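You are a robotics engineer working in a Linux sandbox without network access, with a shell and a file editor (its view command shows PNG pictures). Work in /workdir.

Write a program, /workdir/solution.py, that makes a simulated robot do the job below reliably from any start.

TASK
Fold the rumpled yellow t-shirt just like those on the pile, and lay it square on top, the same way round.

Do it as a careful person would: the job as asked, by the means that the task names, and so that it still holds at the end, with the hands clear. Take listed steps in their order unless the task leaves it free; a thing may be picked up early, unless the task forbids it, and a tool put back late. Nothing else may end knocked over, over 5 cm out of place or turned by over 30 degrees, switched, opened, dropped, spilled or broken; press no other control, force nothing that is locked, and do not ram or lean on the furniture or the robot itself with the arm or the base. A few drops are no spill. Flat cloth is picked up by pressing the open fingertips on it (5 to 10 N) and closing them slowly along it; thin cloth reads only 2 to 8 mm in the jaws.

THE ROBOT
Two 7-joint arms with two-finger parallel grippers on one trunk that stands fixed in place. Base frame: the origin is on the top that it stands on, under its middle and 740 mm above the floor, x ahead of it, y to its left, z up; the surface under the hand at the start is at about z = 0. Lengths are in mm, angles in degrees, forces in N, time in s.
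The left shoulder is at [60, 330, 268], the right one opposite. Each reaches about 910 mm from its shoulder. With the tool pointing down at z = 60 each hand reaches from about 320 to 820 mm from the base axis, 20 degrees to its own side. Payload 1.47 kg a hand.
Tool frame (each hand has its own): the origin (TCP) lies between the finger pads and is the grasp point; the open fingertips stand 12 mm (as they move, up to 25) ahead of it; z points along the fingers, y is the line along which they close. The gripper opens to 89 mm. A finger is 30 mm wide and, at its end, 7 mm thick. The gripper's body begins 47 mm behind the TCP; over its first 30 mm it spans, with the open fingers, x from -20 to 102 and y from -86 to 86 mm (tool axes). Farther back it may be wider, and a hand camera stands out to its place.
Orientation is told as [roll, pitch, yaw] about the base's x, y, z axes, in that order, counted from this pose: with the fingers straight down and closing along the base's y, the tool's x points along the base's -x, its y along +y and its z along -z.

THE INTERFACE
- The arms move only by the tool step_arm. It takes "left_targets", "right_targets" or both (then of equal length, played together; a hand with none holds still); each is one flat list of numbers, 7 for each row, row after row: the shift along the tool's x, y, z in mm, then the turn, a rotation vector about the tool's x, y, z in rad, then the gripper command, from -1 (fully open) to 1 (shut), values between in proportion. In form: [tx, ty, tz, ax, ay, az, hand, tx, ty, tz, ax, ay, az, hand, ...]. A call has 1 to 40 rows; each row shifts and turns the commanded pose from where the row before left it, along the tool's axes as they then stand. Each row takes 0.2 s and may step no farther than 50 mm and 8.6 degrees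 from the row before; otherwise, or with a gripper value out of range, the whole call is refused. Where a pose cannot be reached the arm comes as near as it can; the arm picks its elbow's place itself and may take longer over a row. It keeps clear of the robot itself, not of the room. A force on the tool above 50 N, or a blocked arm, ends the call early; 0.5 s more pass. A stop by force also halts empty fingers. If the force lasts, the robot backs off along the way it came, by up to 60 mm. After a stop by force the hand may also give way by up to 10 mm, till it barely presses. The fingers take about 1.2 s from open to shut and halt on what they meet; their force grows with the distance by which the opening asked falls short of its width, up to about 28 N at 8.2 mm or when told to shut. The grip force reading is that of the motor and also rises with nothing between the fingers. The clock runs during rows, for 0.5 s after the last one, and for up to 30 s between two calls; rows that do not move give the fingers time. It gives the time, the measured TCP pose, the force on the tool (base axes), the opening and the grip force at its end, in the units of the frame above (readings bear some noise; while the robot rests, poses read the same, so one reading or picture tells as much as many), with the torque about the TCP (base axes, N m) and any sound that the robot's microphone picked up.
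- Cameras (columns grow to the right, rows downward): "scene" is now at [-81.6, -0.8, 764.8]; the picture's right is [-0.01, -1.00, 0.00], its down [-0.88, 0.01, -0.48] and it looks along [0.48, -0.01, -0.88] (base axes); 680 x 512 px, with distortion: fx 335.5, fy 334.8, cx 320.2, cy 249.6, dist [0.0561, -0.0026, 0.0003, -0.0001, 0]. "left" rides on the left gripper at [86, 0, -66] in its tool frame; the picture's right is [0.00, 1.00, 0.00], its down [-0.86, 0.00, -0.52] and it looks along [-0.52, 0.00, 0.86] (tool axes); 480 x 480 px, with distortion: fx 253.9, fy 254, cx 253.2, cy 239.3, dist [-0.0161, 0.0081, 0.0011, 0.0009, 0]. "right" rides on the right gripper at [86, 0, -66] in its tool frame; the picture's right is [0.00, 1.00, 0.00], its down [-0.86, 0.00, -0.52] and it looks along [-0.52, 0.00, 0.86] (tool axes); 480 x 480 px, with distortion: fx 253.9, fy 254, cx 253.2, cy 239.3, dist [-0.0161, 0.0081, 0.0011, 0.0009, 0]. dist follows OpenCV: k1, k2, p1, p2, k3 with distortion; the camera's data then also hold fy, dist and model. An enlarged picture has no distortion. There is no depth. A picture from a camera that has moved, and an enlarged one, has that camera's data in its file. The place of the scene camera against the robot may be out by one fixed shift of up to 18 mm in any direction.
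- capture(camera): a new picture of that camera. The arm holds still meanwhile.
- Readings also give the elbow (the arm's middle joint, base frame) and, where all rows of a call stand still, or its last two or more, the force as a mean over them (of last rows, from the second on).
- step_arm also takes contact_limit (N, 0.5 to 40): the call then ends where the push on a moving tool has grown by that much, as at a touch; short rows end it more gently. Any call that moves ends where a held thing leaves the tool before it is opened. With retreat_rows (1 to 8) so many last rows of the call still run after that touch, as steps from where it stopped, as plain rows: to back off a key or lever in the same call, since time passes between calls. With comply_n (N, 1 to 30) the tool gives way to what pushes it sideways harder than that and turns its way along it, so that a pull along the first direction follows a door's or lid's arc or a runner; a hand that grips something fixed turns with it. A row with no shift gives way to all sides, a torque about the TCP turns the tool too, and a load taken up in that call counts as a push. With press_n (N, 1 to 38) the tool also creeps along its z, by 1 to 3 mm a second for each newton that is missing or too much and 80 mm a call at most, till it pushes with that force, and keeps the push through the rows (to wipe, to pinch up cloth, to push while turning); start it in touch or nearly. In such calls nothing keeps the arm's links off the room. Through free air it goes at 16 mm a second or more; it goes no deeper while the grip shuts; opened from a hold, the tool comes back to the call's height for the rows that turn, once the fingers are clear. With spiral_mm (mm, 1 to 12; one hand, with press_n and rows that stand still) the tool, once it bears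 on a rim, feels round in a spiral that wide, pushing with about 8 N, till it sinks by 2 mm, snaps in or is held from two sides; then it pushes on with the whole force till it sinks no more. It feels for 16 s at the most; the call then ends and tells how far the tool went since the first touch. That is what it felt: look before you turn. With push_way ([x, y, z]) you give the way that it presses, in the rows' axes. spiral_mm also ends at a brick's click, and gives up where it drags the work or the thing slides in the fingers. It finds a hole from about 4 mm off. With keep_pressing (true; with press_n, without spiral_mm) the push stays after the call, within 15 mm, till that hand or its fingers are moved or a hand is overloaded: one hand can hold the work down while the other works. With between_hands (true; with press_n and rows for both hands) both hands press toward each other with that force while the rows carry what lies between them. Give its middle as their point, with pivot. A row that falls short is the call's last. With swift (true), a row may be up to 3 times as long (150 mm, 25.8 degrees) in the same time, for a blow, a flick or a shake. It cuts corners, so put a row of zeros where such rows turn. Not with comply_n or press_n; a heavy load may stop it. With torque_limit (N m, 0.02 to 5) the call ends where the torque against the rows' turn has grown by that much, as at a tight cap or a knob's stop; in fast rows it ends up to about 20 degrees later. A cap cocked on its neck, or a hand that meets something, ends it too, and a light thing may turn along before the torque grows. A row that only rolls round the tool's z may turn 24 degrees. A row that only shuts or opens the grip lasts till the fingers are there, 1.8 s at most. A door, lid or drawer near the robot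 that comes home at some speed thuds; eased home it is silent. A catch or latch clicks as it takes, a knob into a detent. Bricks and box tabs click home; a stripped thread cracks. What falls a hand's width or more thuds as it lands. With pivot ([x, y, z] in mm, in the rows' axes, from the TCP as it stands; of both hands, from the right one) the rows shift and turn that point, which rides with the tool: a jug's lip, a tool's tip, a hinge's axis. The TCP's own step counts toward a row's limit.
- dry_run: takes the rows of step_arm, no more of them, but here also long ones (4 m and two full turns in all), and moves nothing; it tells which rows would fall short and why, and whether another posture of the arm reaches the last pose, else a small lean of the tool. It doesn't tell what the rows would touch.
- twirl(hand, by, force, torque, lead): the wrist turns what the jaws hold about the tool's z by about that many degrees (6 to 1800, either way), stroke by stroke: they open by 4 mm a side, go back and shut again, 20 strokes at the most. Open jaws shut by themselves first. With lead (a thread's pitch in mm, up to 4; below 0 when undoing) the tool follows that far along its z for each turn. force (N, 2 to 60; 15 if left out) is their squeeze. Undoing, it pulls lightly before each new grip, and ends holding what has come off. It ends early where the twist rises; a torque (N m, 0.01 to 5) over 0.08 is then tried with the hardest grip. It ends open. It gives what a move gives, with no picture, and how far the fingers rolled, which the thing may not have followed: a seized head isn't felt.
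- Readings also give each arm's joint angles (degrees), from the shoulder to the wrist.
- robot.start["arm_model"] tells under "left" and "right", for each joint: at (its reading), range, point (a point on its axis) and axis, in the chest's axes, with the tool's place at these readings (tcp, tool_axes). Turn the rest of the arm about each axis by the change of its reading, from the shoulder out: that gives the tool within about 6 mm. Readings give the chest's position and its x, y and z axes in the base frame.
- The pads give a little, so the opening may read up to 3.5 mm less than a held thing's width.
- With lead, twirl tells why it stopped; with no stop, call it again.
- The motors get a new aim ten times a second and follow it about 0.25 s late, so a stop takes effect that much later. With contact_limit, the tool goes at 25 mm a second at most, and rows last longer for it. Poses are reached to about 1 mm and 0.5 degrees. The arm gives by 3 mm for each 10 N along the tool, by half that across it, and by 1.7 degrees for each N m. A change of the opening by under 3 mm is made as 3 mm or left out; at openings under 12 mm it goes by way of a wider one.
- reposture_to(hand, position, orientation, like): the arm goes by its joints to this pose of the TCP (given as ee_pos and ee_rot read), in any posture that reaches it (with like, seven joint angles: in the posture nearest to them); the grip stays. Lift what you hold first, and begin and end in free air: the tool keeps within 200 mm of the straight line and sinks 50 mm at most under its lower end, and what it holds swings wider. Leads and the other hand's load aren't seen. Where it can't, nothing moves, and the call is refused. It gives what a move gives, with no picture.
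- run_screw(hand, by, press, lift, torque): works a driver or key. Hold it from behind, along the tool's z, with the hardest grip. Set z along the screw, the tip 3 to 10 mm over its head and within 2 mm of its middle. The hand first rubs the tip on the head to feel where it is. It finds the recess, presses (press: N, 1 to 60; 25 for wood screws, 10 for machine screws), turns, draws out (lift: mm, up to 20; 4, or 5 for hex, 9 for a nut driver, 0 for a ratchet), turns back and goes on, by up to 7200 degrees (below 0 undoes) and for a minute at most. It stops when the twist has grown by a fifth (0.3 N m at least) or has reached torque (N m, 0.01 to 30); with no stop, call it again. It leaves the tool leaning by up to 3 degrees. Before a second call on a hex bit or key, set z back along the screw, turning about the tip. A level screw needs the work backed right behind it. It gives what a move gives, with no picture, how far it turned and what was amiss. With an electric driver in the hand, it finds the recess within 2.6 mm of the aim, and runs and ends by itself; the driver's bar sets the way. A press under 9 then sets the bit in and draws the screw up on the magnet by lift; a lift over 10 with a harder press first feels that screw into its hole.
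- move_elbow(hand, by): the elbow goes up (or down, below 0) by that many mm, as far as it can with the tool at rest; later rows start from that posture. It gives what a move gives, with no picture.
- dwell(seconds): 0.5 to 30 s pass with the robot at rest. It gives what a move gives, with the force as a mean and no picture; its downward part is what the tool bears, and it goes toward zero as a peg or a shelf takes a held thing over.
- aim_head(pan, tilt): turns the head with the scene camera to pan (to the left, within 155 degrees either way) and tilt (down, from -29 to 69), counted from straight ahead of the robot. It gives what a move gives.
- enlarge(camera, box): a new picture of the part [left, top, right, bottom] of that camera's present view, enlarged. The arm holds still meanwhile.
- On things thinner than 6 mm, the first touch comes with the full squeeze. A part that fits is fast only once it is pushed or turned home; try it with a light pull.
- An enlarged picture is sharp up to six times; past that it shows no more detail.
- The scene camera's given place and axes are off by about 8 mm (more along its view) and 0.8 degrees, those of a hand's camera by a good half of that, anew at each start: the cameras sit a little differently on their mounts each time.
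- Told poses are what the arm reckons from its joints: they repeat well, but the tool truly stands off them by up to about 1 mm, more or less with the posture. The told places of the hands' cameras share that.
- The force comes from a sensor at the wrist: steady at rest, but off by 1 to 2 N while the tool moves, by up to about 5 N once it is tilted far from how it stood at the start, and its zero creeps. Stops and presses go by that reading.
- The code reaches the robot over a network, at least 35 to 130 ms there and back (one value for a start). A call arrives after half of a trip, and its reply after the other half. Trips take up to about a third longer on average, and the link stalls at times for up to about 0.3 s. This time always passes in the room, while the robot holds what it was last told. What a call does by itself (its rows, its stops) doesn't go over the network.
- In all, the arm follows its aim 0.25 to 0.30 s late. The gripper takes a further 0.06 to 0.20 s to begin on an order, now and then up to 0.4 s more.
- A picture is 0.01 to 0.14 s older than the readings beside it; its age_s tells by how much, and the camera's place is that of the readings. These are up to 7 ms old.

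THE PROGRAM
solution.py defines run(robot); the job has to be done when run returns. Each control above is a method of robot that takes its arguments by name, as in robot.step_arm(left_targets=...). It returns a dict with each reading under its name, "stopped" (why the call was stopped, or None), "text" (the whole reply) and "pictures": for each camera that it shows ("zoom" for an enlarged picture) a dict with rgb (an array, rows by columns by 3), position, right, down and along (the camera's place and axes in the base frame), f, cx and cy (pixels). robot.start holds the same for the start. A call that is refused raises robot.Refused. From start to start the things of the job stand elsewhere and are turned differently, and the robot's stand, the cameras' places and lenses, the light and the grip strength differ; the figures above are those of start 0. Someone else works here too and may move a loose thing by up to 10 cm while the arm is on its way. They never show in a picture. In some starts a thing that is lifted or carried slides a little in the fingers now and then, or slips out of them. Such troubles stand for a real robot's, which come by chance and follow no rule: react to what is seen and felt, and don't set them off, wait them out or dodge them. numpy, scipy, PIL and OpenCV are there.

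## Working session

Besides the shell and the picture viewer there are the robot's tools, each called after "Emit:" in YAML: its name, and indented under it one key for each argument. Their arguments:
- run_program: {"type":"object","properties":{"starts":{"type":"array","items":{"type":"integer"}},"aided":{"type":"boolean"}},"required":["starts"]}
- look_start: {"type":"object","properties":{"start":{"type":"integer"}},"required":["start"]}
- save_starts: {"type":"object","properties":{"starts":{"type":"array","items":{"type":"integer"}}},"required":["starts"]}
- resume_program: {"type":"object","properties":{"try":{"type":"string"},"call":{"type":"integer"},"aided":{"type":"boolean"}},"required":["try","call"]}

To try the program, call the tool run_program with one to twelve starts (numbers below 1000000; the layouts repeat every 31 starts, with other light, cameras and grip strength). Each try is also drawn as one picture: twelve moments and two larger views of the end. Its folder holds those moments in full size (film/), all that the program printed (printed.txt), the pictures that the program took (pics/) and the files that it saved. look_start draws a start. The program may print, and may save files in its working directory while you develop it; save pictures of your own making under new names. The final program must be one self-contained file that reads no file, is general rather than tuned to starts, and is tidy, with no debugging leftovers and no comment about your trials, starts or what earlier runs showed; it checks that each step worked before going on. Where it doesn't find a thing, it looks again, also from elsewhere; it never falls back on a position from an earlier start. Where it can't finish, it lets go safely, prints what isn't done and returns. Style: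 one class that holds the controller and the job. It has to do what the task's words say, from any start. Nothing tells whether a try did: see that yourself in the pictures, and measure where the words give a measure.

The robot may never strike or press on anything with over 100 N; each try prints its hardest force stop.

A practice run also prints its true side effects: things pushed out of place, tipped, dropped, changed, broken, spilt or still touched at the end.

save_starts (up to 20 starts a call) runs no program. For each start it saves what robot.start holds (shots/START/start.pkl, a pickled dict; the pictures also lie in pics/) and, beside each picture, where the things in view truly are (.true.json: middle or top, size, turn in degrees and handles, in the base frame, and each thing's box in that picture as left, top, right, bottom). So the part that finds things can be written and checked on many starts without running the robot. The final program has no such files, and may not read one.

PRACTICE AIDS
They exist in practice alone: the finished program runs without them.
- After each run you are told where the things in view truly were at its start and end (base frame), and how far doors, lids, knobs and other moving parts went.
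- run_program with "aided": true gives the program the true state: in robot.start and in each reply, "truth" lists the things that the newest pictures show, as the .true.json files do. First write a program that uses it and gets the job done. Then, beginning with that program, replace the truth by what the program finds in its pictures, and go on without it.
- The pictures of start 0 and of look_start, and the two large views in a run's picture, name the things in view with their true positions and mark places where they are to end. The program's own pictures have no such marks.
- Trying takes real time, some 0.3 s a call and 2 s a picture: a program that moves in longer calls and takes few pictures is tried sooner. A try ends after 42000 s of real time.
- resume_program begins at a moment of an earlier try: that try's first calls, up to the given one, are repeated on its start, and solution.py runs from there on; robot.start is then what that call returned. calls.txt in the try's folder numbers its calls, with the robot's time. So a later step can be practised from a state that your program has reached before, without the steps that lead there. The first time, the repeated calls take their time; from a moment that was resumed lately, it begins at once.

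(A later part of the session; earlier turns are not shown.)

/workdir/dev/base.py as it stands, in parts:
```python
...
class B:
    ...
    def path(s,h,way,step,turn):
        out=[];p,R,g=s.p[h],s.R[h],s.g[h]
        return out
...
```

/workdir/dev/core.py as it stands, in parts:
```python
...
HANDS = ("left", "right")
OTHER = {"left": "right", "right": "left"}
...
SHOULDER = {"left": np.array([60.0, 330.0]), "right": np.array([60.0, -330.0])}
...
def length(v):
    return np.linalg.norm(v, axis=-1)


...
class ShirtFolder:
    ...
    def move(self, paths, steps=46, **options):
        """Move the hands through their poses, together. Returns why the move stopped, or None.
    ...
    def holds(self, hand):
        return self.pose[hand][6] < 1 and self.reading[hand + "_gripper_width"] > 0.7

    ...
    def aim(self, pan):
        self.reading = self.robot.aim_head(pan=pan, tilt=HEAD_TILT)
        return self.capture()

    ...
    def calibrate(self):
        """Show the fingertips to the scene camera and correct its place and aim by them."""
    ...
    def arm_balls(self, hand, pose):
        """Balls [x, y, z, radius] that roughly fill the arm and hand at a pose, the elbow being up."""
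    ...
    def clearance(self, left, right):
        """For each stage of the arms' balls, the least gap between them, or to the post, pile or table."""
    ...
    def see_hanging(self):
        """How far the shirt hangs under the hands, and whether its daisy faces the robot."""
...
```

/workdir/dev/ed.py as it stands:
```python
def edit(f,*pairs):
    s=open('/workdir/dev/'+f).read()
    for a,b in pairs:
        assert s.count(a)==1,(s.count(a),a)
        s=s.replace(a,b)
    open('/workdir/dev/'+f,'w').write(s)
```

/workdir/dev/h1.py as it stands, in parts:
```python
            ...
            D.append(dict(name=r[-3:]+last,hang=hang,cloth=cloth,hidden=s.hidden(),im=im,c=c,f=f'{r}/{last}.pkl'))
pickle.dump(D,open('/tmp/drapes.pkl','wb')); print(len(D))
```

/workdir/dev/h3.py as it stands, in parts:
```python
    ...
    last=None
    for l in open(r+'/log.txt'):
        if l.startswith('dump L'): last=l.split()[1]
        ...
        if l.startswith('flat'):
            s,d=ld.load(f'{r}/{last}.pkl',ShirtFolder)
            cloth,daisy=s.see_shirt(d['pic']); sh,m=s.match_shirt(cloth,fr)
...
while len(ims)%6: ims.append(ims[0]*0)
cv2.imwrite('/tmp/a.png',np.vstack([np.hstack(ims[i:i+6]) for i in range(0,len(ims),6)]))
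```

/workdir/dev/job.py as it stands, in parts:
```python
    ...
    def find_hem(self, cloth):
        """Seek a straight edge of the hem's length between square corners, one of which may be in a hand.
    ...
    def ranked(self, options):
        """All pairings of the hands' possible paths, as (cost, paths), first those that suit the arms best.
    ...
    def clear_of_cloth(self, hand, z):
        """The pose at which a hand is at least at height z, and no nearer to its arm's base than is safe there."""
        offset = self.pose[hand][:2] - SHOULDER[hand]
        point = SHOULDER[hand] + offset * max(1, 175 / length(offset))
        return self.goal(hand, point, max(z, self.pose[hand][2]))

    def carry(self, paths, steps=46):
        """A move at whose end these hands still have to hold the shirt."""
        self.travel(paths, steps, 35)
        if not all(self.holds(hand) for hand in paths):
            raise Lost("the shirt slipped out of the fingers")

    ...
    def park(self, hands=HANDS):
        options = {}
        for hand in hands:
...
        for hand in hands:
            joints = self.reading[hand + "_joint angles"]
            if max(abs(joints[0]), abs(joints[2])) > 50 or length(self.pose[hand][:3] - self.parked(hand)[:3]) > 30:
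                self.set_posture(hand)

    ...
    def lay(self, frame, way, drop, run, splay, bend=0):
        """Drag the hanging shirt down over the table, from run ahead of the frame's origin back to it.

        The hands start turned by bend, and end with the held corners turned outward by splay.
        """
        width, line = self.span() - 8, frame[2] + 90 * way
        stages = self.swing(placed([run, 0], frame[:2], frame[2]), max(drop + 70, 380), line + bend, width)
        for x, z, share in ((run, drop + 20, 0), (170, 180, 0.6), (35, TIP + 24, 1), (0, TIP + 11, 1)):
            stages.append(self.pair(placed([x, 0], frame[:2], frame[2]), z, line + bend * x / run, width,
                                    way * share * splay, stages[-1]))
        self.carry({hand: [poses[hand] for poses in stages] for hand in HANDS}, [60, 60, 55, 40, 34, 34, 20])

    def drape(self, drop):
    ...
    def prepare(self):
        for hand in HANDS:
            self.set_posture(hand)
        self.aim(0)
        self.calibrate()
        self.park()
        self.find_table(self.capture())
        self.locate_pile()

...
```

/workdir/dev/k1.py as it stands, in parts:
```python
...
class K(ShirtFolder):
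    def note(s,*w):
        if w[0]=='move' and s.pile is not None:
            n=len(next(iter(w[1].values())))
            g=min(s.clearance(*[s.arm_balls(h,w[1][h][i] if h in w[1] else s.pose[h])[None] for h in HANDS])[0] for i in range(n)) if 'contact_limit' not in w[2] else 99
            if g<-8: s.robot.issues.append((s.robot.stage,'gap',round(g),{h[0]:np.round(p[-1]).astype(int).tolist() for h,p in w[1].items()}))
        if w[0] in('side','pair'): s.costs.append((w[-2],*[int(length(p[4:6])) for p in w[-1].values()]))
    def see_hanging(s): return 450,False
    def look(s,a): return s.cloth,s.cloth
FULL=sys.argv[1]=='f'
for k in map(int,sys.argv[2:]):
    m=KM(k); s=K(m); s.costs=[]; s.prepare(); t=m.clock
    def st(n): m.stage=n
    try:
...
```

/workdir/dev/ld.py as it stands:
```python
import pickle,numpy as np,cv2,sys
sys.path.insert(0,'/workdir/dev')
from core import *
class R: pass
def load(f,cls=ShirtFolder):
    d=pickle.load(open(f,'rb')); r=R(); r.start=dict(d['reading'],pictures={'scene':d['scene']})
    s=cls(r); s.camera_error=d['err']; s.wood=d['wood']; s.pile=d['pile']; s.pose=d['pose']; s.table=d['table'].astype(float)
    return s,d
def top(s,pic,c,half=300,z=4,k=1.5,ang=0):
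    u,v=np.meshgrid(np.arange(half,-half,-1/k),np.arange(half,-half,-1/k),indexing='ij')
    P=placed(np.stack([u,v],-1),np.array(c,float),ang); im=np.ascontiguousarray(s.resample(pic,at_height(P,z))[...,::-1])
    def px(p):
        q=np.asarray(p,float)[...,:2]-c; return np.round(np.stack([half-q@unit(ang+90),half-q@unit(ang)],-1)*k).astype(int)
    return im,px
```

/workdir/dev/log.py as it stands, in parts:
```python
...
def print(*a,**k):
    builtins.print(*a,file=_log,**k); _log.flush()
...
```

```bash
cd /workdir/dev; PYTHONPATH=. python3 - <<'E'
from ed import edit
edit('job.py',('''        self.move({hand: [self.clear_of_cloth(hand, min(self.pose[hand][2] + 100, 250)), self.parked(hand)]
                   for hand in hands}, [50, 110])
''','''        options = {}
        for hand in hands:
            lifted, parked = self.clear_of_cloth(hand, min(self.pose[hand][2] + 100, 250)), self.parked(hand)
            options[hand] = [(0, [lifted, *(lifted + (parked - lifted) * np.minimum([share] * 3 + [share * turn] + [share * right] * 2 + [1], 1)
                                            for share in (0.2, 0.4, 0.7, 1))])
                             for turn in (1, 2) for right in (1, 3)]
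        self.move(self.ranked(options)[0][1] if self.pile is not None else {hand: self.parked(hand) for hand in hands}, 100)
'''))
E
cp job.py /tmp/job_try.py; time python3 k1.py q 1 6 8 9 13 15 16 19 21 22 24 2>&1 | cut -c1-220
```

```text
== 1 way 1 t 11 72 [580.  36. 188.] [(119, 50, 50), (34, 35, 50), (100, 37, 45), (211, 50, 31)]
     side1 gap -26 {'l': [370, 340, 330, 0, 0, 0, 50], 'r': [370, -340, 330, 0, 0, 0, 50]}
== 6 way 1 t 11 69 [592.  48. 188.] [(42, 50, 50), (34, 35, 50), (96, 37, 45), (125, 46, 50)]
     side1 gap -30 {'l': [370, 340, 330, 0, 0, 0, 50], 'r': [370, -340, 330, 0, 0, 0, 50]}
== 8 way -1 t 11 71 [172.   0.   0.] [(30, 50, 50), (29, 50, 50), (70, 46, 50), (100, 50, 18)]
     stack gap -33 {'l': [370, 340, 330, 0, 0, 0, 50], 'r': [370, -340, 330, 0, 0, 0, 50]}
== 9 way 1 t 11 76 [616.   0. 180.] [(38, 50, 35), (32, 50, 50), (95, 50, 50), (63, 46, 50)]
     side1 gap -12 {'l': [370, 340, 330, 0, 0, 0, 50], 'r': [370, -340, 330, 0, 0, 0, 50]}
== 13 way 1 t 11 76 [616.   0. 180.] [(38, 50, 35), (32, 50, 50), (95, 50, 50), (63, 45, 50)]
     side1 gap -12 {'l': [370, 340, 330, 0, 0, 0, 50], 'r': [370, -340, 330, 0, 0, 0, 50]}
== 15 way -1 t 11 71 [160.   0.   0.] [(30, 50, 50), (29, 50, 50), (70, 50, 46), (96, 49, 17)]
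     stack gap -18 {'l': [370, 340, 330, 0, 0, 0, 50], 'r': [370, -340, 330, 0, 0, 0, 50]}
== 16 way 1 t 11 79 [616.   0. 180.] [(38, 50, 35), (32, 50, 50), (95, 50, 50), (63, 46, 49)]
     side1 gap -12 {'l': [370, 340, 330, 0, 0, 0, 50], 'r': [370, -340, 330, 0, 0, 0, 50]}
     stack short l [387.0, -213.0, 261.0] 4 1 [46, 75, 6, -2, 30, 117, -16]
== 19 way 1 t 11 73 [568. 204. 196.] [(135, 50, 19), (368, 50, 50), (136, 32, 10), (166, 32, 50)]
     side2 gap -15 {'l': [370, 340, 330, 0, 0, 0, 50], 'r': [370, -340, 330, 0, 0, 0, 50]}
== 21 way 1 t 11 74 [580. 228. 204.] [(114, 50, 34), (357, 19, 50), (82, 31, 49), (59, 46, 49)]
     side1 gap -22 {'l': [557, 204, 77, -21, 20, -46, 40], 'r': [253, 145, 86, 114, 14, -32, 40]}
     side1 gap -29 {'l': [370, 340, 330, 0, 0, 0, 50], 'r': [370, -340, 330, 0, 0, 0, 50]}
     hemfold short r [232.0, -12.0, 78.0] 7 0 [174, 34, -92, 159, 172, 16, -11]
     hemfold short r [233.0, -11.0, 175.0] 52 8 [174, 26, -102, 142, 174, -8, -30]
== 22 way 1 t 11 73 [604.  96. 188.] [(49, 50, 35), (83, 35, 50), (83, 31, 50), (157, 46, 50)]
     side1 gap -8 {'l': [370, 340, 330, 0, 0, 0, 50], 'r': [370, -340, 330, 0, 0, 0, 50]}
     stack gap -11 {'l': [323, -249, 96, -72, -40, -23, 0], 'r': [366, -381, 95, -72, -50, 7, 0]}
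== 24 way 1 t 11 76 [616.   0. 180.] [(38, 50, 35), (32, 50, 50), (95, 50, 50), (63, 46, 49)]
     side1 gap -12 {'l': [370, 340, 330, 0, 0, 0, 50], 'r': [370, -340, 330, 0, 0, 0, 50]}
real	0m32.809s
user	0m32.775s
sys	0m0.308s
```

```bash
cd /workdir/dev; cat > /tmp/k1dbg.py <<'E'
import re
src=open('/workdir/dev/k1.py').read()
src=src.replace("            if g<-8:","""            if g<-8:
                G=[]
                for i in range(n):
                    L,R=[s.arm_balls(h,w[1][h][i] if h in w[1] else s.pose[h]) for h in HANDS]
                    gg=length(L[:,None,:3]-R[None,:,:3])-L[:,None,3]-R[None,:,3]; gg[16:]-=25; gg[:,16:]-=25
                    G.append((round(s.clearance(L[None],R[None])[0]),round(gg.min()),np.unravel_index(gg.argmin(),gg.shape)))
                print([(a,b,int(c[0]),int(c[1])) for a,b,c in G]); print({h:np.round(w[1][h][[0,1,2]]).astype(int).tolist() for h in w[1]})
            if g<-8:""")
import sys; sys.path.insert(0,'/workdir/dev'); exec(src)
E
python3 /tmp/k1dbg.py q 1 8 9 19 2>&1 | cut -c1-420
```

```text
[(-26, -26, 18, 11), (23, 23, 13, 7), (56, 56, 13, 7), (95, 101, 12, 7), (104, 161, 12, 7), (143, 246, 2, 6), (198, 340, 2, 3), (258, 438, 2, 3), (292, 466, 21, 21)]
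{'left': [[552, 19, 177, -37, 7, -50, 40], [534, 51, 192, -33, 6, -45, 45], [516, 83, 208, -30, 6, -40, 50]], 'right': [[240, 60, 177, -82, 7, -50, 40], [253, 20, 192, -74, 6, -45, 45], [266, -20, 208, -66, 6, -40, 50]]}
== 1 way 1 t 11 72 [580.  36. 188.] [(119, 50, 50), (34, 35, 50), (100, 37, 45), (211, 50, 31)]
     side1 gap -26 {'l': [370, 340, 330, 0, 0, 0, 50], 'r': [370, -340, 330, 0, 0, 0, 50]}
[(-33, -33, 17, 12), (-13, -13, 16, 12), (42, 42, 16, 12), (114, 115, 16, 11), (113, 174, 19, 3), (129, 240, 19, 3), (157, 306, 21, 3), (193, 372, 21, 3), (233, 441, 21, 3), (277, 466, 21, 21), (292, 466, 21, 21)]
{'left': [[185, 542, 247, 110, 50, -5, 50], [203, 523, 255, 100, 45, -4, 50], [222, 502, 263, 88, 40, -4, 50]], 'right': [[264, 394, 250, 110, 11, 15, 50], [275, 323, 258, 100, 10, 13, 50], [285, 247, 266, 88, 8, 12, 50]]}
== 8 way -1 t 11 71 [172.   0.   0.] [(30, 50, 50), (29, 50, 50), (70, 46, 50), (100, 50, 18)]
     stack gap -33 {'l': [370, 340, 330, 0, 0, 0, 50], 'r': [370, -340, 330, 0, 0, 0, 50]}
[(-12, -12, 14, 7), (13, 13, 13, 7), (69, 69, 13, 7), (109, 109, 2, 8), (120, 120, 2, 8), (179, 205, 2, 8), (222, 325, 2, 8), (267, 437, 2, 3), (292, 466, 21, 21)]
{'left': [[586, -14, 177, -45, 0, -50, 40], [564, 22, 192, -41, 0, -45, 45], [543, 57, 208, -36, 0, -40, 50]], 'right': [[283, 56, 186, 90, 0, -35, 40], [292, 17, 200, 81, 0, -32, 45], [300, -23, 214, 72, 0, -28, 50]]}
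== 9 way 1 t 11 76 [616.   0. 180.] [(38, 50, 35), (32, 50, 50), (95, 50, 50), (63, 46, 50)]
     side1 gap -12 {'l': [370, 340, 330, 0, 0, 0, 50], 'r': [370, -340, 330, 0, 0, 0, 50]}
[(-15, -15, 7, 13), (-2, -2, 7, 13), (32, 32, 7, 12), (55, 55, 8, 1), (99, 99, 8, 1), (202, 202, 6, 3), (234, 316, 2, 3), (263, 426, 2, 3), (292, 466, 21, 21)]
{'left': [[259, 86, 177, -30, -14, 48, 40], [270, 111, 192, -27, -12, 43, 45], [281, 137, 208, -24, -11, 38, 50]], 'right': [[536, 209, 177, 61, -14, 48, 40], [519, 154, 192, 55, -12, 43, 45], [503, 99, 208, 49, -11, 38, 50]]}
== 19 way 1 t 11 73 [568. 204. 196.] [(135, 50, 19), (368, 50, 50), (136, 32, 10), (166, 32, 50)]
     side2 gap -15 {'l': [370, 340, 330, 0, 0, 0, 50], 'r': [370, -340, 330, 0, 0, 0, 50]}
```

```bash
cd /workdir/dev; PYTHONPATH=. python3 - <<'E'
from ed import edit
s=open('job.py').read()
a=s.index("        options = {}\n        for hand in hands:\n            lifted, parked"); b=s.index("        for hand in hands:\n            joints = self.reading")
s=s[:a]+'''        options = {hand: [] for hand in hands}
        for hand, rise, share in itertools.product(hands, (100, 50), (1, 0.4)):
            lifted = self.clear_of_cloth(hand, min(max(self.pose[hand][2] + rise, 125), 250))
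            lifted[4:6] *= share
            options[hand].append((6 - 0.05 * rise - share, np.linspace(lifted, self.parked(hand), 6)))
        paths = self.ranked(options)[0][1]
        self.move({hand: path[[0, -1]] for hand, path in paths.items()}, [50, 110])
'''+s[b:]
open('job.py','w').write(s)
edit('job.py',('''        self.calibrate()
        self.park()
''','''        self.calibrate()
        self.move({hand: self.parked(hand) for hand in HANDS}, 110)
'''))
E
grep -n "self.park()" job.py; grep -n "self.aloft\|self.from_pile" job.py core.py | head -30
```

```text
69:            self.park()
305:        self.park()
333:        self.park()
459:        self.park()
job.py:113:        self.from_pile = -self.inside_by(self.fill(placed(FOLDED_OUTLINE * PILE_SIZE, self.pile[:2], self.pile[2])))
job.py:116:        self.clear = np.minimum.reduce([self.from_pile - 20, from_post - 70, radius["left"] - 80, radius["right"] - 80,
job.py:120:            self.aloft[hand] = np.minimum.reduce([radius[OTHER[hand]] - 210, from_post - 135, radius[hand] - 165,
job.py:122:            self.ease[hand] = np.minimum.reduce([self.aloft[hand], self.from_pile - 55, self.table - 15])
job.py:168:            at(self.aloft[hand], [[0, 0]]) - 70, at(self.aloft[hand], [[DRAW, 0]]) - 30, at(from_other, [[0, 0]]),
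job.py:178:            *(at(self.aloft[hand], [[drop + 50, side[hand]]]) + 20 for hand in HANDS)])[0]
job.py:187:                                      (SWAP_RUN, 90 * way + bend, self.aloft)):
job.py:207:                           at(self.aloft[hand], [[SHIRT_DROP + 20, 145 * side]]) + 20]
job.py:252:                    + 4 * max(40 - self.lookup(self.aloft[hand], path[0][:2]), 0))
core.py:121:        self.ease, self.aloft = {}, {}
core.py:122:        self.from_pile = None
core.py:522:        from_pile = np.maximum(self.lookup(self.from_pile, bodies[..., :2]), bodies[..., 2] - self.pile[3])
```

```bash
cd /workdir/dev; PYTHONPATH=. python3 - <<'E'
from ed import edit
edit('job.py',('''                    break
            self.park()
            self.aim(0)''','''                    break
            self.move({hand: self.parked(hand) for hand in HANDS}, 80)
            self.aim(0)'''))
E
(python3 k1.py f 0 1 2 3 4 5 6 7 8 9 10 11 12 13 14 15 > /tmp/ka.txt 2>&1 & python3 k1.py f 16 17 18 19 20 21 22 23 24 25 26 27 28 29 30 > /tmp/kb.txt 2>&1; wait); cat /tmp/ka.txt /tmp/kb.txt | cut -c1-200
```

```text
== 0 way 1 t 11 128 [592. -24. 148.] [(76, 49, 49), (32, 49, 49), (77, 50, 18), (143, 21, 46)]
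     lay gap -26 {'l': [658, 108, 36, -162, 0, 0, 0], 'r': [502, -141, 36, -82, 0, 0, 0]}
== 1 way 1 t 11 128 [580.  36. 188.] [(119, 50, 50), (34, 35, 50), (100, 37, 45), (211, 50, 31)]
== 2 way 1 t 11 129 [568. -24. 148.] [(175, 49, 49), (28, 49, 49), (92, 50, 9), (365, 49, 46)]
     lay gap -45 {'l': [634, 108, 36, -162, 0, 0, 0], 'r': [478, -141, 36, -82, 0, 0, 0]}
== 3 way 1 t 11 129 [616.  84. 188.] [(38, 50, 35), (82, 35, 50), (85, 31, 50), (62, 45, 50)]
== 4 way 1 t 11 129 [580. -24. 148.] [(126, 49, 49), (28, 49, 49), (85, 50, 18), (132, 49, 45)]
     lay gap -35 {'l': [646, 108, 36, -162, 0, 0, 0], 'r': [490, -141, 36, -82, 0, 0, 0]}
== 5 way 1 t 11 129 [628.  84. 188.] [(44, 50, 35), (46, 50, 50), (84, 31, 50), (63, 46, 49)]
== 6 way 1 t 11 126 [592.  48. 188.] [(42, 50, 50), (34, 35, 50), (96, 37, 45), (125, 46, 50)]
== 7 way 1 t 11 129 [604. -24. 148.] [(48, 49, 49), (53, 49, 49), (74, 50, 31), (62, 50, 46)]
     lay gap -17 {'l': [670, 108, 36, -162, 0, 0, 0], 'r': [514, -141, 36, -82, 0, 0, 0]}
== 8 way -1 t 11 130 [172.   0.   0.] [(30, 50, 50), (29, 50, 50), (70, 46, 50), (100, 50, 18)]
     stack gap -17 {'l': [370, 340, 330, 0, 0, 0, 50], 'r': [370, -340, 330, 0, 0, 0, 50]}
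== 9 way 1 t 11 131 [616.   0. 180.] [(38, 50, 35), (32, 50, 50), (95, 50, 50), (63, 46, 50)]
== 10 way -1 t 11 129 [232.  12. -48.] [(59, 34, 49), (107, 49, 34), (49, 49, 46), (166, 49, 17)]
== 11 way -1 t 11 135 [172.   0.   0.] [(30, 50, 50), (29, 50, 50), (70, 46, 50), (73, 46, 50)]
== 12 way 1 t 11 131 [580. -84. 140.] [(110, 49, 49), (26, 49, 49), (64, 50, 31), (92, 50, 45)]
     lay gap -15 {'l': [664, 38, 36, -170, 0, 0, 0], 'r': [475, -188, 36, -90, 0, 0, 0]}
== 13 way 1 t 11 132 [616.   0. 180.] [(38, 50, 35), (32, 50, 50), (95, 50, 50), (63, 45, 50)]
== 14 way 1 t 11 128 [568. 120. 188.] [(52, 50, 50), (170, 35, 50), (115, 31, 37), (192, 46, 50)]
== 15 way -1 t 11 128 [160.   0.   0.] [(30, 50, 50), (29, 50, 50), (70, 50, 46), (96, 49, 17)]
== 16 way 1 t 11 135 [616.   0. 180.] [(38, 50, 35), (32, 50, 50), (95, 50, 50), (63, 46, 49)]
     stack short l [386.0, -191.0, 264.0] 5 1 [45, 74, 5, -2, 30, 121, -13]
== 17 way -1 t 11 128 [196. -12.   0.] [(30, 50, 50), (28, 50, 50), (70, 46, 50), (99, 50, 18)]
== 18 way 1 t 11 126 [580.  24. 180.] [(47, 50, 35), (36, 35, 50), (100, 31, 37), (207, 46, 50)]
== 19 way 1 t 11 132 [568. 204. 196.] [(135, 50, 19), (368, 50, 50), (136, 32, 10), (166, 32, 50)]
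     lay gap -16 {'l': [514, 341, 36, -114, 0, 0, 0], 'r': [595, 59, 36, -34, 0, 0, 0]}
== 20 way 1 t 11 129 [616.  96. 188.] [(38, 50, 35), (101, 35, 50), (83, 31, 50), (64, 46, 49)]
== 21 way 1 t 11 129 [580. 228. 204.] [(114, 50, 34), (357, 19, 50), (82, 31, 49), (59, 46, 49)]
     side1 gap -22 {'l': [557, 204, 77, -21, 20, -46, 40], 'r': [253, 145, 86, 114, 14, -32, 40]}
     side1 gap -9 {'l': [370, 340, 330, 0, 0, 0, 50], 'r': [370, -340, 330, 0, 0, 0, 50]}
     hemfold short r [232.0, -12.0, 78.0] 7 0 [174, 34, -92, 159, 172, 16, -11]
     hemfold short r [233.0, -11.0, 109.0] 23 2 [174, 33, -93, 154, 163, 8, -4]
== 22 way 1 t 11 129 [604.  96. 188.] [(49, 50, 35), (83, 35, 50), (83, 31, 50), (157, 46, 50)]
     stack gap -11 {'l': [323, -249, 96, -72, -40, -23, 0], 'r': [366, -381, 95, -72, -50, 7, 0]}
== 23 way -1 t 11 125 [220. -84.  -8.] [(30, 50, 50), (167, 50, 50), (68, 50, 45), (74, 50, 46)]
== 24 way 1 t 11 132 [616.   0. 180.] [(38, 50, 35), (32, 50, 50), (95, 50, 50), (63, 46, 49)]
== 25 way 1 t 11 128 [604. -24. 148.] [(53, 49, 49), (53, 49, 49), (74, 50, 31), (104, 50, 46)]
     lay gap -17 {'l': [670, 108, 36, -162, 0, 0, 0], 'r': [514, -141, 36, -82, 0, 0, 0]}
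== 26 way 1 t 11 118 [580. -12. 180.] [(37, 50, 35), (29, 50, 50), (102, 37, 31), (217, 50, 46)]
     stack short l [240.0, -257.0, 312.0] 16 1 [73, 51, -31, 31, -136, -83, 159]
     stack LOST a hand did not get to its place
== 27 way 1 t 11 129 [616. 120. 164.] [(130, 50, 50), (151, 35, 50), (81, 50, 17), (265, 50, 46)]
     lay gap -18 {'l': [643, 265, 36, -146, 0, 0, 0], 'r': [562, -17, 36, -66, 0, 0, 0]}
     side2 gap -31 {'l': [623, 266, 30, 29, 0, 0, 50], 'r': [350, 379, 30, 74, 0, 0, 50]}
== 28 way 1 t 11 129 [616.  96. 188.] [(48, 50, 35), (101, 35, 50), (83, 31, 50), (62, 46, 50)]
== 29 way 1 t 11 128 [616.  84. 164.] [(75, 50, 50), (92, 35, 50), (86, 50, 17), (130, 49, 45)]
     lay gap -26 {'l': [643, 229, 36, -146, 0, 0, 0], 'r': [562, -53, 36, -66, 0, 0, 0]}
     side2 gap -31 {'l': [623, 230, 30, 29, 0, 0, 50], 'r': [351, 345, 30, 74, 0, 0, 50]}
== 30 way 1 t 11 128 [616.  24. 180.] [(50, 50, 50), (34, 50, 50), (89, 50, 50), (64, 46, 50)]
```

```bash
cd /workdir/dev; sed -i 's/\[\[0,1,2\]\]/[[int(np.argmin([x[0] for x in G]))]]/' /tmp/k1dbg.py; python3 /tmp/k1dbg.py f 2 29 2>&1 | cut -c1-700
```

```text
[(120, 120, 8, 10), (115, 115, 8, 10), (107, 117, 8, 10), (73, 121, 8, 10), (41, 125, 8, 10), (7, 129, 13, 10), (-25, 110, 13, 10), (-45, 99, 13, 10), (-45, 99, 13, 10), (-45, 100, 13, 10), (-34, 116, 13, 10), (-20, 133, 13, 10), (-5, 135, 8, 10), (11, 132, 8, 10), (28, 131, 8, 10), (45, 129, 8, 10), (63, 128, 8, 10), (80, 127, 8, 10), (98, 126, 8, 10), (116, 126, 8, 10), (125, 125, 8, 10), (126, 126, 8, 10), (126, 126, 8, 10), (120, 129, 8, 10), (98, 132, 8, 10), (76, 135, 8, 10), (54, 139, 8, 10), (32, 142, 8, 10), (16, 146, 8, 10), (25, 146, 8, 10), (32, 146, 8, 10)]
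{'left': [[240, 355, 520, -122, 0, 0, 0]], 'right': [[84, 105, 520, -63, 0, 0, 0]]}
== 2 way 1 t 11 129 [568. -24. 148.] [(175, 49, 49), (28, 49, 49), (92, 50, 9), (365, 49, 46)]
     lay gap -45 {'l': [634, 108, 36, -162, 0, 0, 0], 'r': [478, -141, 36, -82, 0, 0, 0]}
[(136, 136, 8, 10), (125, 125, 8, 10), (101, 116, 8, 10), (58, 118, 8, 10), (29, 121, 8, 10), (10, 128, 8, 10), (-8, 134, 13, 10), (-26, 128, 16, 10), (-26, 127, 16, 10), (-26, 128, 16, 10), (-11, 137, 8, 10), (4, 130, 8, 10), (19, 125, 8, 10), (38, 124, 8, 10), (57, 123, 8, 10), (76, 123, 8, 10), (96, 123, 8, 10), (116, 123, 8, 10), (123, 123, 8, 10), (123, 123, 8, 10), (124, 124, 8, 10), (125, 125, 8, 10), (126, 126, 8, 10), (120, 129, 8, 10), (98, 132, 8, 10), (76, 135, 8, 10), (54, 139, 8, 10), (32, 142, 8, 10), (12, 146, 8, 10), (10, 146, 8, 10), (17, 146, 8, 10)]
{'left': [[196, 357, 520, -106, 0, 0, 0]], 'right': [[115, 75, 520, -68, 0, 0, 0]]}
[(292, 466, 21, 21), (264, 445, 2, 3), (233, 354, 2, 3), (201, 249, 2, 8), (151, 151, 2, 8), (78, 78, 10, 8), (10, 10, 12, 7), (-31, -31, 13, 7), (-3, -3, 13, 7), (9, 9, 13, 7), (20, 20, 13, 7), (23, 23, 13, 7), (25, 25, 13, 7)]
{'left': [[593, 243, 132, 26, 0, 0, 50]], 'right': [[353, 265, 132, 65, 0, 0, 50]]}
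== 29 way 1 t 11 128 [616.  84. 164.] [(75, 50, 50), (92, 35, 50), (86, 50, 17), (130, 49, 45)]
     lay gap -26 {'l': [643, 229, 36, -146, 0, 0, 0], 'r': [562, -53, 36, -66, 0, 0, 0]}
     side2 gap -31 {'l': [623, 230, 30, 29, 0, 0, 50], 'r': [351, 345, 30, 74, 0, 0, 50]}
```

```bash
cd /workdir/dev; PYTHONPATH=. python3 - <<'E'
from ed import edit
edit('job.py',('''            self.aloft[hand] = np.minimum.reduce([radius[OTHER[hand]] - 210, from_post - 135, radius[hand] - 165,
                                                  0.6 * (790 - radius[hand]), self.grid[..., 0] - 100])
''','''            arm = length(SHOULDER[hand] + (self.grid - SHOULDER[hand]) * np.minimum(330 / (radius[hand] + 1), 1)[..., None] - [20, 0])
            self.aloft[hand] = np.minimum.reduce([radius[OTHER[hand]] - 210, from_post - 135, 1.5 * (arm - 95), radius[hand] - 165,
                                                  0.6 * (790 - radius[hand]), self.grid[..., 0] - 100])
'''))
E
(python3 k1.py f 0 1 2 3 4 5 6 7 8 9 10 11 12 13 14 15 > /tmp/ka.txt 2>&1 & python3 k1.py f 16 17 18 19 20 21 22 23 24 25 26 27 28 29 30 > /tmp/kb.txt 2>&1; wait); cat /tmp/ka.txt /tmp/kb.txt | cut -c1-200
```

```text
== 0 way 1 t 11 128 [592. -48. 148.] [(60, 49, 49), (28, 49, 49), (84, 50, 18), (121, 21, 46)]
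     lay gap -32 {'l': [658, 84, 36, -162, 0, 0, 0], 'r': [502, -165, 36, -82, 0, 0, 0]}
== 1 way 1 t 11 128 [580.  36. 188.] [(119, 50, 50), (34, 35, 50), (100, 37, 45), (211, 50, 31)]
== 2 way 1 t 11 129 [592.  24. 156.] [(47, 50, 50), (72, 34, 50), (95, 49, 9), (327, 49, 46)]
     lay gap -42 {'l': [639, 164, 36, -154, 0, 0, 0], 'r': [519, -105, 36, -74, 0, 0, 0]}
     side2 gap -35 {'l': [619, 167, 30, 21, 0, 0, 50], 'r': [365, 321, 30, 66, 0, 0, 50]}
== 3 way 1 t 11 129 [616.  84. 188.] [(38, 50, 35), (82, 35, 50), (85, 31, 50), (62, 45, 50)]
== 4 way 1 t 11 129 [604.  24. 156.] [(51, 50, 50), (97, 50, 50), (86, 49, 18), (97, 49, 45)]
     lay gap -32 {'l': [651, 164, 36, -154, 0, 0, 0], 'r': [531, -105, 36, -74, 0, 0, 0]}
== 5 way 1 t 11 129 [628.  84. 188.] [(44, 50, 35), (46, 50, 50), (84, 31, 50), (63, 46, 49)]
== 6 way 1 t 11 126 [592.  48. 188.] [(42, 50, 50), (34, 35, 50), (96, 37, 45), (125, 46, 50)]
== 7 way 1 t 11 129 [604. -36. 148.] [(48, 49, 49), (37, 49, 49), (78, 50, 18), (65, 50, 46)]
     lay gap -20 {'l': [670, 96, 36, -162, 0, 0, 0], 'r': [514, -153, 36, -82, 0, 0, 0]}
== 8 way -1 t 11 130 [172.   0.   0.] [(30, 50, 50), (29, 50, 50), (70, 46, 50), (100, 50, 18)]
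     stack gap -17 {'l': [370, 340, 330, 0, 0, 0, 50], 'r': [370, -340, 330, 0, 0, 0, 50]}
== 9 way 1 t 11 131 [616.   0. 180.] [(38, 50, 35), (32, 50, 50), (95, 50, 50), (63, 46, 50)]
== 10 way -1 t 11 129 [232.  12. -48.] [(59, 34, 49), (145, 49, 34), (49, 49, 46), (166, 49, 17)]
== 11 way -1 t 11 135 [172.   0.   0.] [(30, 50, 50), (29, 50, 50), (70, 46, 50), (73, 46, 50)]
== 12 way 1 t 11 130 [604. 156. 196.] [(42, 50, 35), (173, 19, 50), (80, 32, 50), (71, 46, 50)]
== 13 way 1 t 11 132 [616.   0. 180.] [(38, 50, 35), (32, 50, 50), (95, 50, 50), (63, 45, 50)]
== 14 way 1 t 11 128 [568. 120. 188.] [(52, 50, 50), (170, 35, 50), (115, 31, 37), (192, 46, 50)]
== 15 way -1 t 11 128 [160.   0.   0.] [(30, 50, 50), (29, 50, 50), (70, 50, 46), (96, 49, 17)]
== 16 way 1 t 11 135 [616.   0. 180.] [(38, 50, 35), (32, 50, 50), (95, 50, 50), (63, 46, 49)]
     stack short l [386.0, -191.0, 264.0] 5 1 [45, 74, 5, -2, 30, 121, -13]
== 17 way -1 t 11 128 [196. -12.   0.] [(30, 50, 50), (28, 50, 50), (70, 46, 50), (99, 50, 18)]
== 18 way 1 t 11 126 [580.  24. 180.] [(47, 50, 35), (36, 35, 50), (100, 31, 37), (207, 46, 50)]
== 19 way 1 t 11 132 [568. 204. 196.] [(135, 50, 19), (368, 50, 50), (136, 32, 10), (166, 32, 50)]
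     lay gap -16 {'l': [514, 341, 36, -114, 0, 0, 0], 'r': [595, 59, 36, -34, 0, 0, 0]}
== 20 way 1 t 11 129 [616.  96. 188.] [(38, 50, 35), (101, 35, 50), (83, 31, 50), (64, 46, 49)]
== 21 way 1 t 11 129 [580. 228. 204.] [(114, 50, 34), (357, 19, 50), (82, 31, 49), (59, 46, 49)]
     side1 gap -22 {'l': [557, 204, 77, -21, 20, -46, 40], 'r': [253, 145, 86, 114, 14, -32, 40]}
     side1 gap -9 {'l': [370, 340, 330, 0, 0, 0, 50], 'r': [370, -340, 330, 0, 0, 0, 50]}
     hemfold short r [232.0, -12.0, 78.0] 7 0 [174, 34, -92, 159, 172, 16, -11]
     hemfold short r [233.0, -11.0, 109.0] 23 2 [174, 33, -93, 154, 163, 8, -4]
== 22 way 1 t 11 129 [604.  96. 188.] [(49, 50, 35), (83, 35, 50), (83, 31, 50), (157, 46, 50)]
     stack gap -11 {'l': [323, -249, 96, -72, -40, -23, 0], 'r': [366, -381, 95, -72, -50, 7, 0]}
== 23 way -1 t 11 125 [220. -84.  -8.] [(30, 50, 50), (167, 50, 50), (68, 50, 45), (74, 50, 46)]
== 24 way 1 t 11 132 [616.   0. 180.] [(38, 50, 35), (32, 50, 50), (95, 50, 50), (63, 46, 49)]
== 25 way 1 t 11 129 [616. -36. 148.] [(50, 49, 49), (58, 49, 49), (70, 50, 45), (104, 50, 46)]
     lay gap -10 {'l': [682, 96, 36, -162, 0, 0, 0], 'r': [526, -153, 36, -82, 0, 0, 0]}
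     hemfold gap -9 {'l': [314, 256, 97, 58, 27, -43, 44], 'r': [217, 131, 90, 58, 43, -15, 44]}
== 26 way 1 t 11 118 [580. -12. 180.] [(37, 50, 35), (29, 50, 50), (102, 37, 31), (217, 50, 46)]
     stack short l [240.0, -257.0, 312.0] 16 1 [73, 51, -31, 31, -136, -83, 159]
     stack LOST a hand did not get to its place
== 27 way 1 t 11 129 [616. 120. 164.] [(130, 50, 50), (151, 35, 50), (81, 50, 17), (265, 50, 46)]
     lay gap -18 {'l': [643, 265, 36, -146, 0, 0, 0], 'r': [562, -17, 36, -66, 0, 0, 0]}
     side2 gap -31 {'l': [623, 266, 30, 29, 0, 0, 50], 'r': [350, 379, 30, 74, 0, 0, 50]}
== 28 way 1 t 11 129 [616.  96. 188.] [(48, 50, 35), (101, 35, 50), (83, 31, 50), (62, 46, 50)]
== 29 way 1 t 11 128 [616.  84. 164.] [(75, 50, 50), (92, 35, 50), (86, 50, 17), (130, 49, 45)]
     lay gap -26 {'l': [643, 229, 36, -146, 0, 0, 0], 'r': [562, -53, 36, -66, 0, 0, 0]}
     side2 gap -31 {'l': [623, 230, 30, 29, 0, 0, 50], 'r': [351, 345, 30, 74, 0, 0, 50]}
== 30 way 1 t 11 128 [616.  24. 180.] [(50, 50, 50), (34, 50, 50), (89, 50, 50), (64, 46, 50)]
```

```bash
cd /workdir/dev; cat > h4.py <<'E'
import pickle,sys,numpy as np,cv2
exec(open('core.py').read()+open('job.py').read())
import ld
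ims=[]
for e in pickle.load(open('/tmp/drapes.pkl','rb')):
    s,d=ld.load(e['f'],ShirtFolder); im=e['im'].copy(); c=e['c']
    px=lambda p:tuple(np.round(np.array([300-(p[1]-c[1]),300-(p[0]-c[0])])*.55).astype(int).tolist())
    r=s.find_hem(e['cloth'])
    for h in HANDS:
        if s.holds(h): cv2.circle(im,px(s.pose[h][:2]),4,(255,0,0),-1)
    if r:
        for h,t in r.items(): cv2.circle(im,px(t[0]),6,(0,0,255),2); cv2.putText(im,h[0],px(t[0]+[15,15]),0,.6,(255,255,255),2)
    cv2.putText(im,e['name']+' '+e['hang'],(3,13),0,.45,(255,255,0),1); ims.append(cv2.resize(im,(250,250),interpolation=cv2.INTER_AREA))
while len(ims)%8: ims.append(ims[0]*0)
print(len(ims))
cv2.imwrite('/tmp/a.png',np.vstack([np.hstack(ims[i:i+8]) for i in range(0,len(ims),8)]))
E
python3 h4.py
```

```text
40
```

```bash
cd /workdir/dev; PYTHONPATH=. python3 - <<'E'
from ed import edit
edit('job.py',('''            arm = length(SHOULDER[hand] + (self.grid - SHOULDER[hand]) * np.minimum(330 / (radius[hand] + 1), 1)[..., None] - [20, 0])
            self.aloft[hand] = np.minimum.reduce([radius[OTHER[hand]] - 210, from_post - 135, 1.5 * (arm - 95), radius[hand] - 165,
                                                  0.6 * (790 - radius[hand]), self.grid[..., 0] - 100])
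''','''            self.aloft[hand] = np.minimum.reduce([radius[OTHER[hand]] - 210, from_post - 135, radius[hand] - 165,
                                                  0.6 * (790 - radius[hand]), self.grid[..., 0] - 100])
'''),
('''        self.carry({hand: [poses[hand] for poses in stages] for hand in HANDS}, [60, 60, 55, 40, 34, 34, 20])
''','''        for poses, hand in itertools.product(stages[:5], HANDS):
            poses[hand][4] = -np.clip(0.16 * (260 - min(pose[0] for pose in poses.values())), 0, 26)
        self.carry({hand: [poses[hand] for poses in stages] for hand in HANDS}, [60, 60, 55, 40, 34, 34, 20])
'''))
E
(python3 k1.py f 0 2 4 7 8 10 12 > /tmp/ka.txt 2>&1 & python3 k1.py f 15 19 23 25 27 29 30 > /tmp/kb.txt 2>&1; wait); cat /tmp/ka.txt /tmp/kb.txt | cut -c1-200
```

```text
== 0 way 1 t 11 129 [592. -24. 148.] [(76, 49, 49), (32, 49, 49), (77, 50, 18), (143, 21, 46)]
== 2 way 1 t 11 129 [568. -24. 148.] [(175, 49, 49), (28, 49, 49), (92, 50, 9), (365, 49, 46)]
== 4 way 1 t 11 129 [580. -24. 148.] [(126, 49, 49), (28, 49, 49), (85, 50, 18), (132, 49, 45)]
== 7 way 1 t 11 129 [604. -24. 148.] [(48, 49, 49), (53, 49, 49), (74, 50, 31), (62, 50, 46)]
== 8 way -1 t 11 130 [172.   0.   0.] [(30, 50, 50), (29, 50, 50), (70, 46, 50), (100, 50, 18)]
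     stack gap -17 {'l': [370, 340, 330, 0, 0, 0, 50], 'r': [370, -340, 330, 0, 0, 0, 50]}
== 10 way -1 t 11 129 [232.  12. -48.] [(59, 34, 49), (107, 49, 34), (49, 49, 46), (166, 49, 17)]
== 12 way 1 t 11 131 [580. -84. 140.] [(110, 49, 49), (26, 49, 49), (64, 50, 31), (92, 50, 45)]
== 15 way -1 t 11 128 [160.   0.   0.] [(30, 50, 50), (29, 50, 50), (70, 50, 46), (96, 49, 17)]
== 19 way 1 t 11 132 [568. 204. 196.] [(135, 50, 19), (368, 50, 50), (136, 32, 10), (166, 32, 50)]
== 23 way -1 t 11 125 [220. -84.  -8.] [(30, 50, 50), (167, 50, 50), (68, 50, 45), (74, 50, 46)]
== 25 way 1 t 11 128 [604. -24. 148.] [(53, 49, 49), (53, 49, 49), (74, 50, 31), (104, 50, 46)]
== 27 way 1 t 11 129 [616. 120. 164.] [(130, 50, 50), (151, 35, 50), (81, 50, 17), (265, 50, 46)]
     side2 gap -31 {'l': [623, 266, 30, 29, 0, 0, 50], 'r': [350, 379, 30, 74, 0, 0, 50]}
== 29 way 1 t 11 128 [616.  84. 164.] [(75, 50, 50), (92, 35, 50), (86, 50, 17), (130, 49, 45)]
     side2 gap -31 {'l': [623, 230, 30, 29, 0, 0, 50], 'r': [351, 345, 30, 74, 0, 0, 50]}
== 30 way 1 t 11 128 [616.  24. 180.] [(50, 50, 50), (34, 50, 50), (89, 50, 50), (64, 46, 50)]
```

View /tmp/a.png

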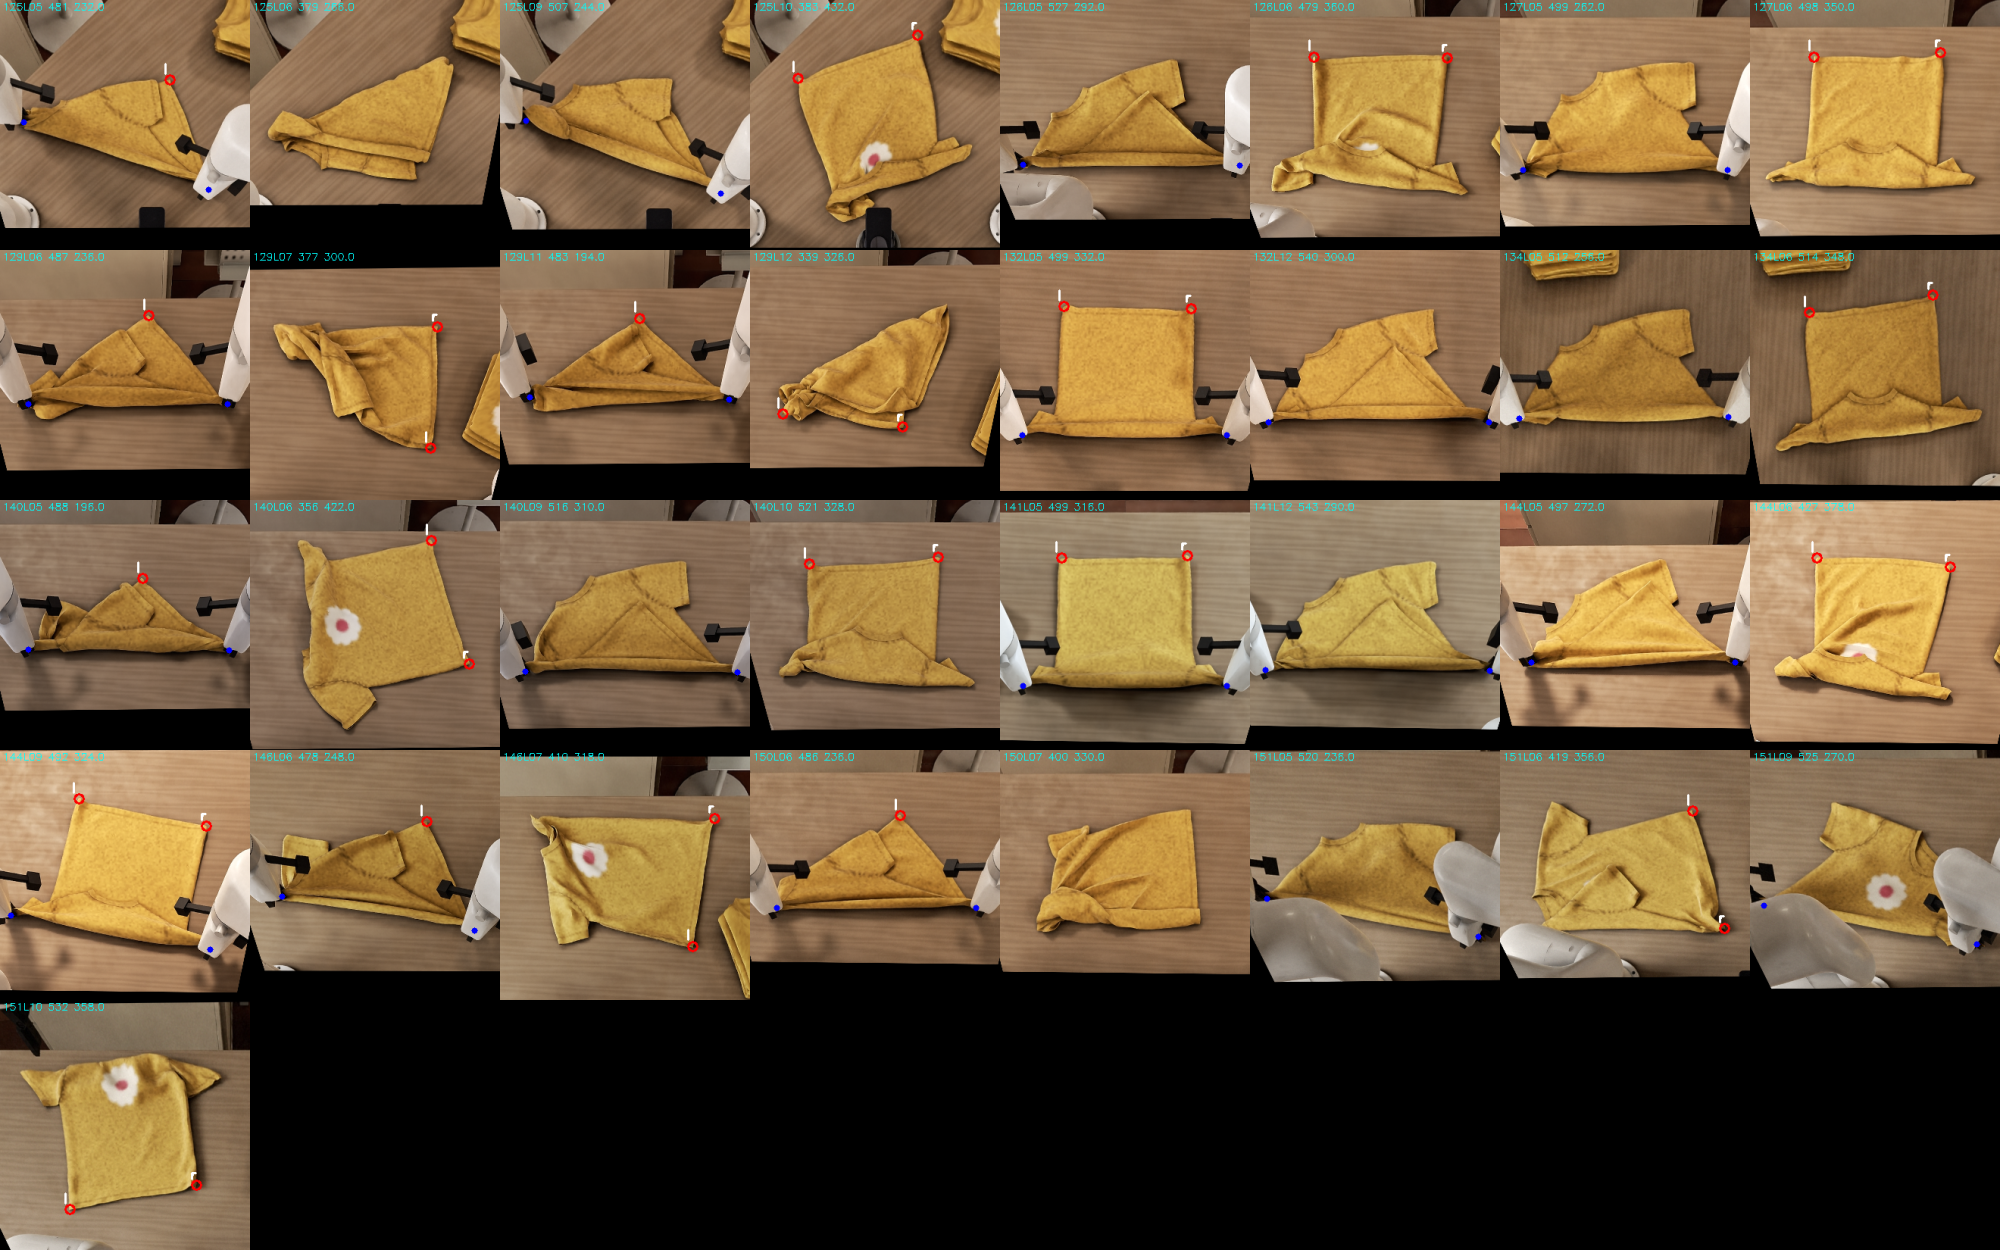

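```bash
cd /workdir/dev; cat > h5.py <<'E'
import re,glob,pickle,sys,json,numpy as np,cv2
exec(open('core.py').read()+open('job.py').read())
import ld
ims=[]
for r in sorted(glob.glob(f'../runs/{sys.argv[1]}_start*')):
    Z=sorted(glob.glob(r+'/pics/*_zoom.png')); n=0; pose={}; last=None
    for l in open(r+'/log.txt'):
        if l.startswith('zoom'): n+=1
        if l.startswith('dump '): last=l.split()[1]
        m=re.match(r'\s+([lr]) (\[.*?\])',l)
        if m: pose[{'l':'left','r':'right'}[m[1]]]=np.array(eval(m[2]),float)
        if l.startswith('hanging') and float(l.split()[2])>370:
            s,d=ld.load(f'{r}/{last}.pkl',ShirtFolder); s.pose=dict(pose)
            pic=json.load(open(Z[n-1][:-4]+'.json')); pic['rgb']=cv2.imread(Z[n-1])[...,::-1].copy()
            s.zoom=lambda p:pic; out=[]; s.note=lambda *w:out.append(w)
            s.see_hanging()
            im=cv2.resize(pic['rgb'][...,::-1],(240,240),interpolation=cv2.INTER_AREA).copy()
            cv2.putText(im,r[-3:]+' '+' '.join(f'{x:.0f}' for x in out[0][1:]),(3,15),0,.55,(255,255,0),2); ims.append(im)
while len(ims)%7: ims.append(ims[0]*0)
cv2.imwrite('/tmp/a.png',np.vstack([np.hstack(ims[i:i+7]) for i in range(0,len(ims),7)]))
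E
python3 h5.py 016
```

```text
(no output)
```

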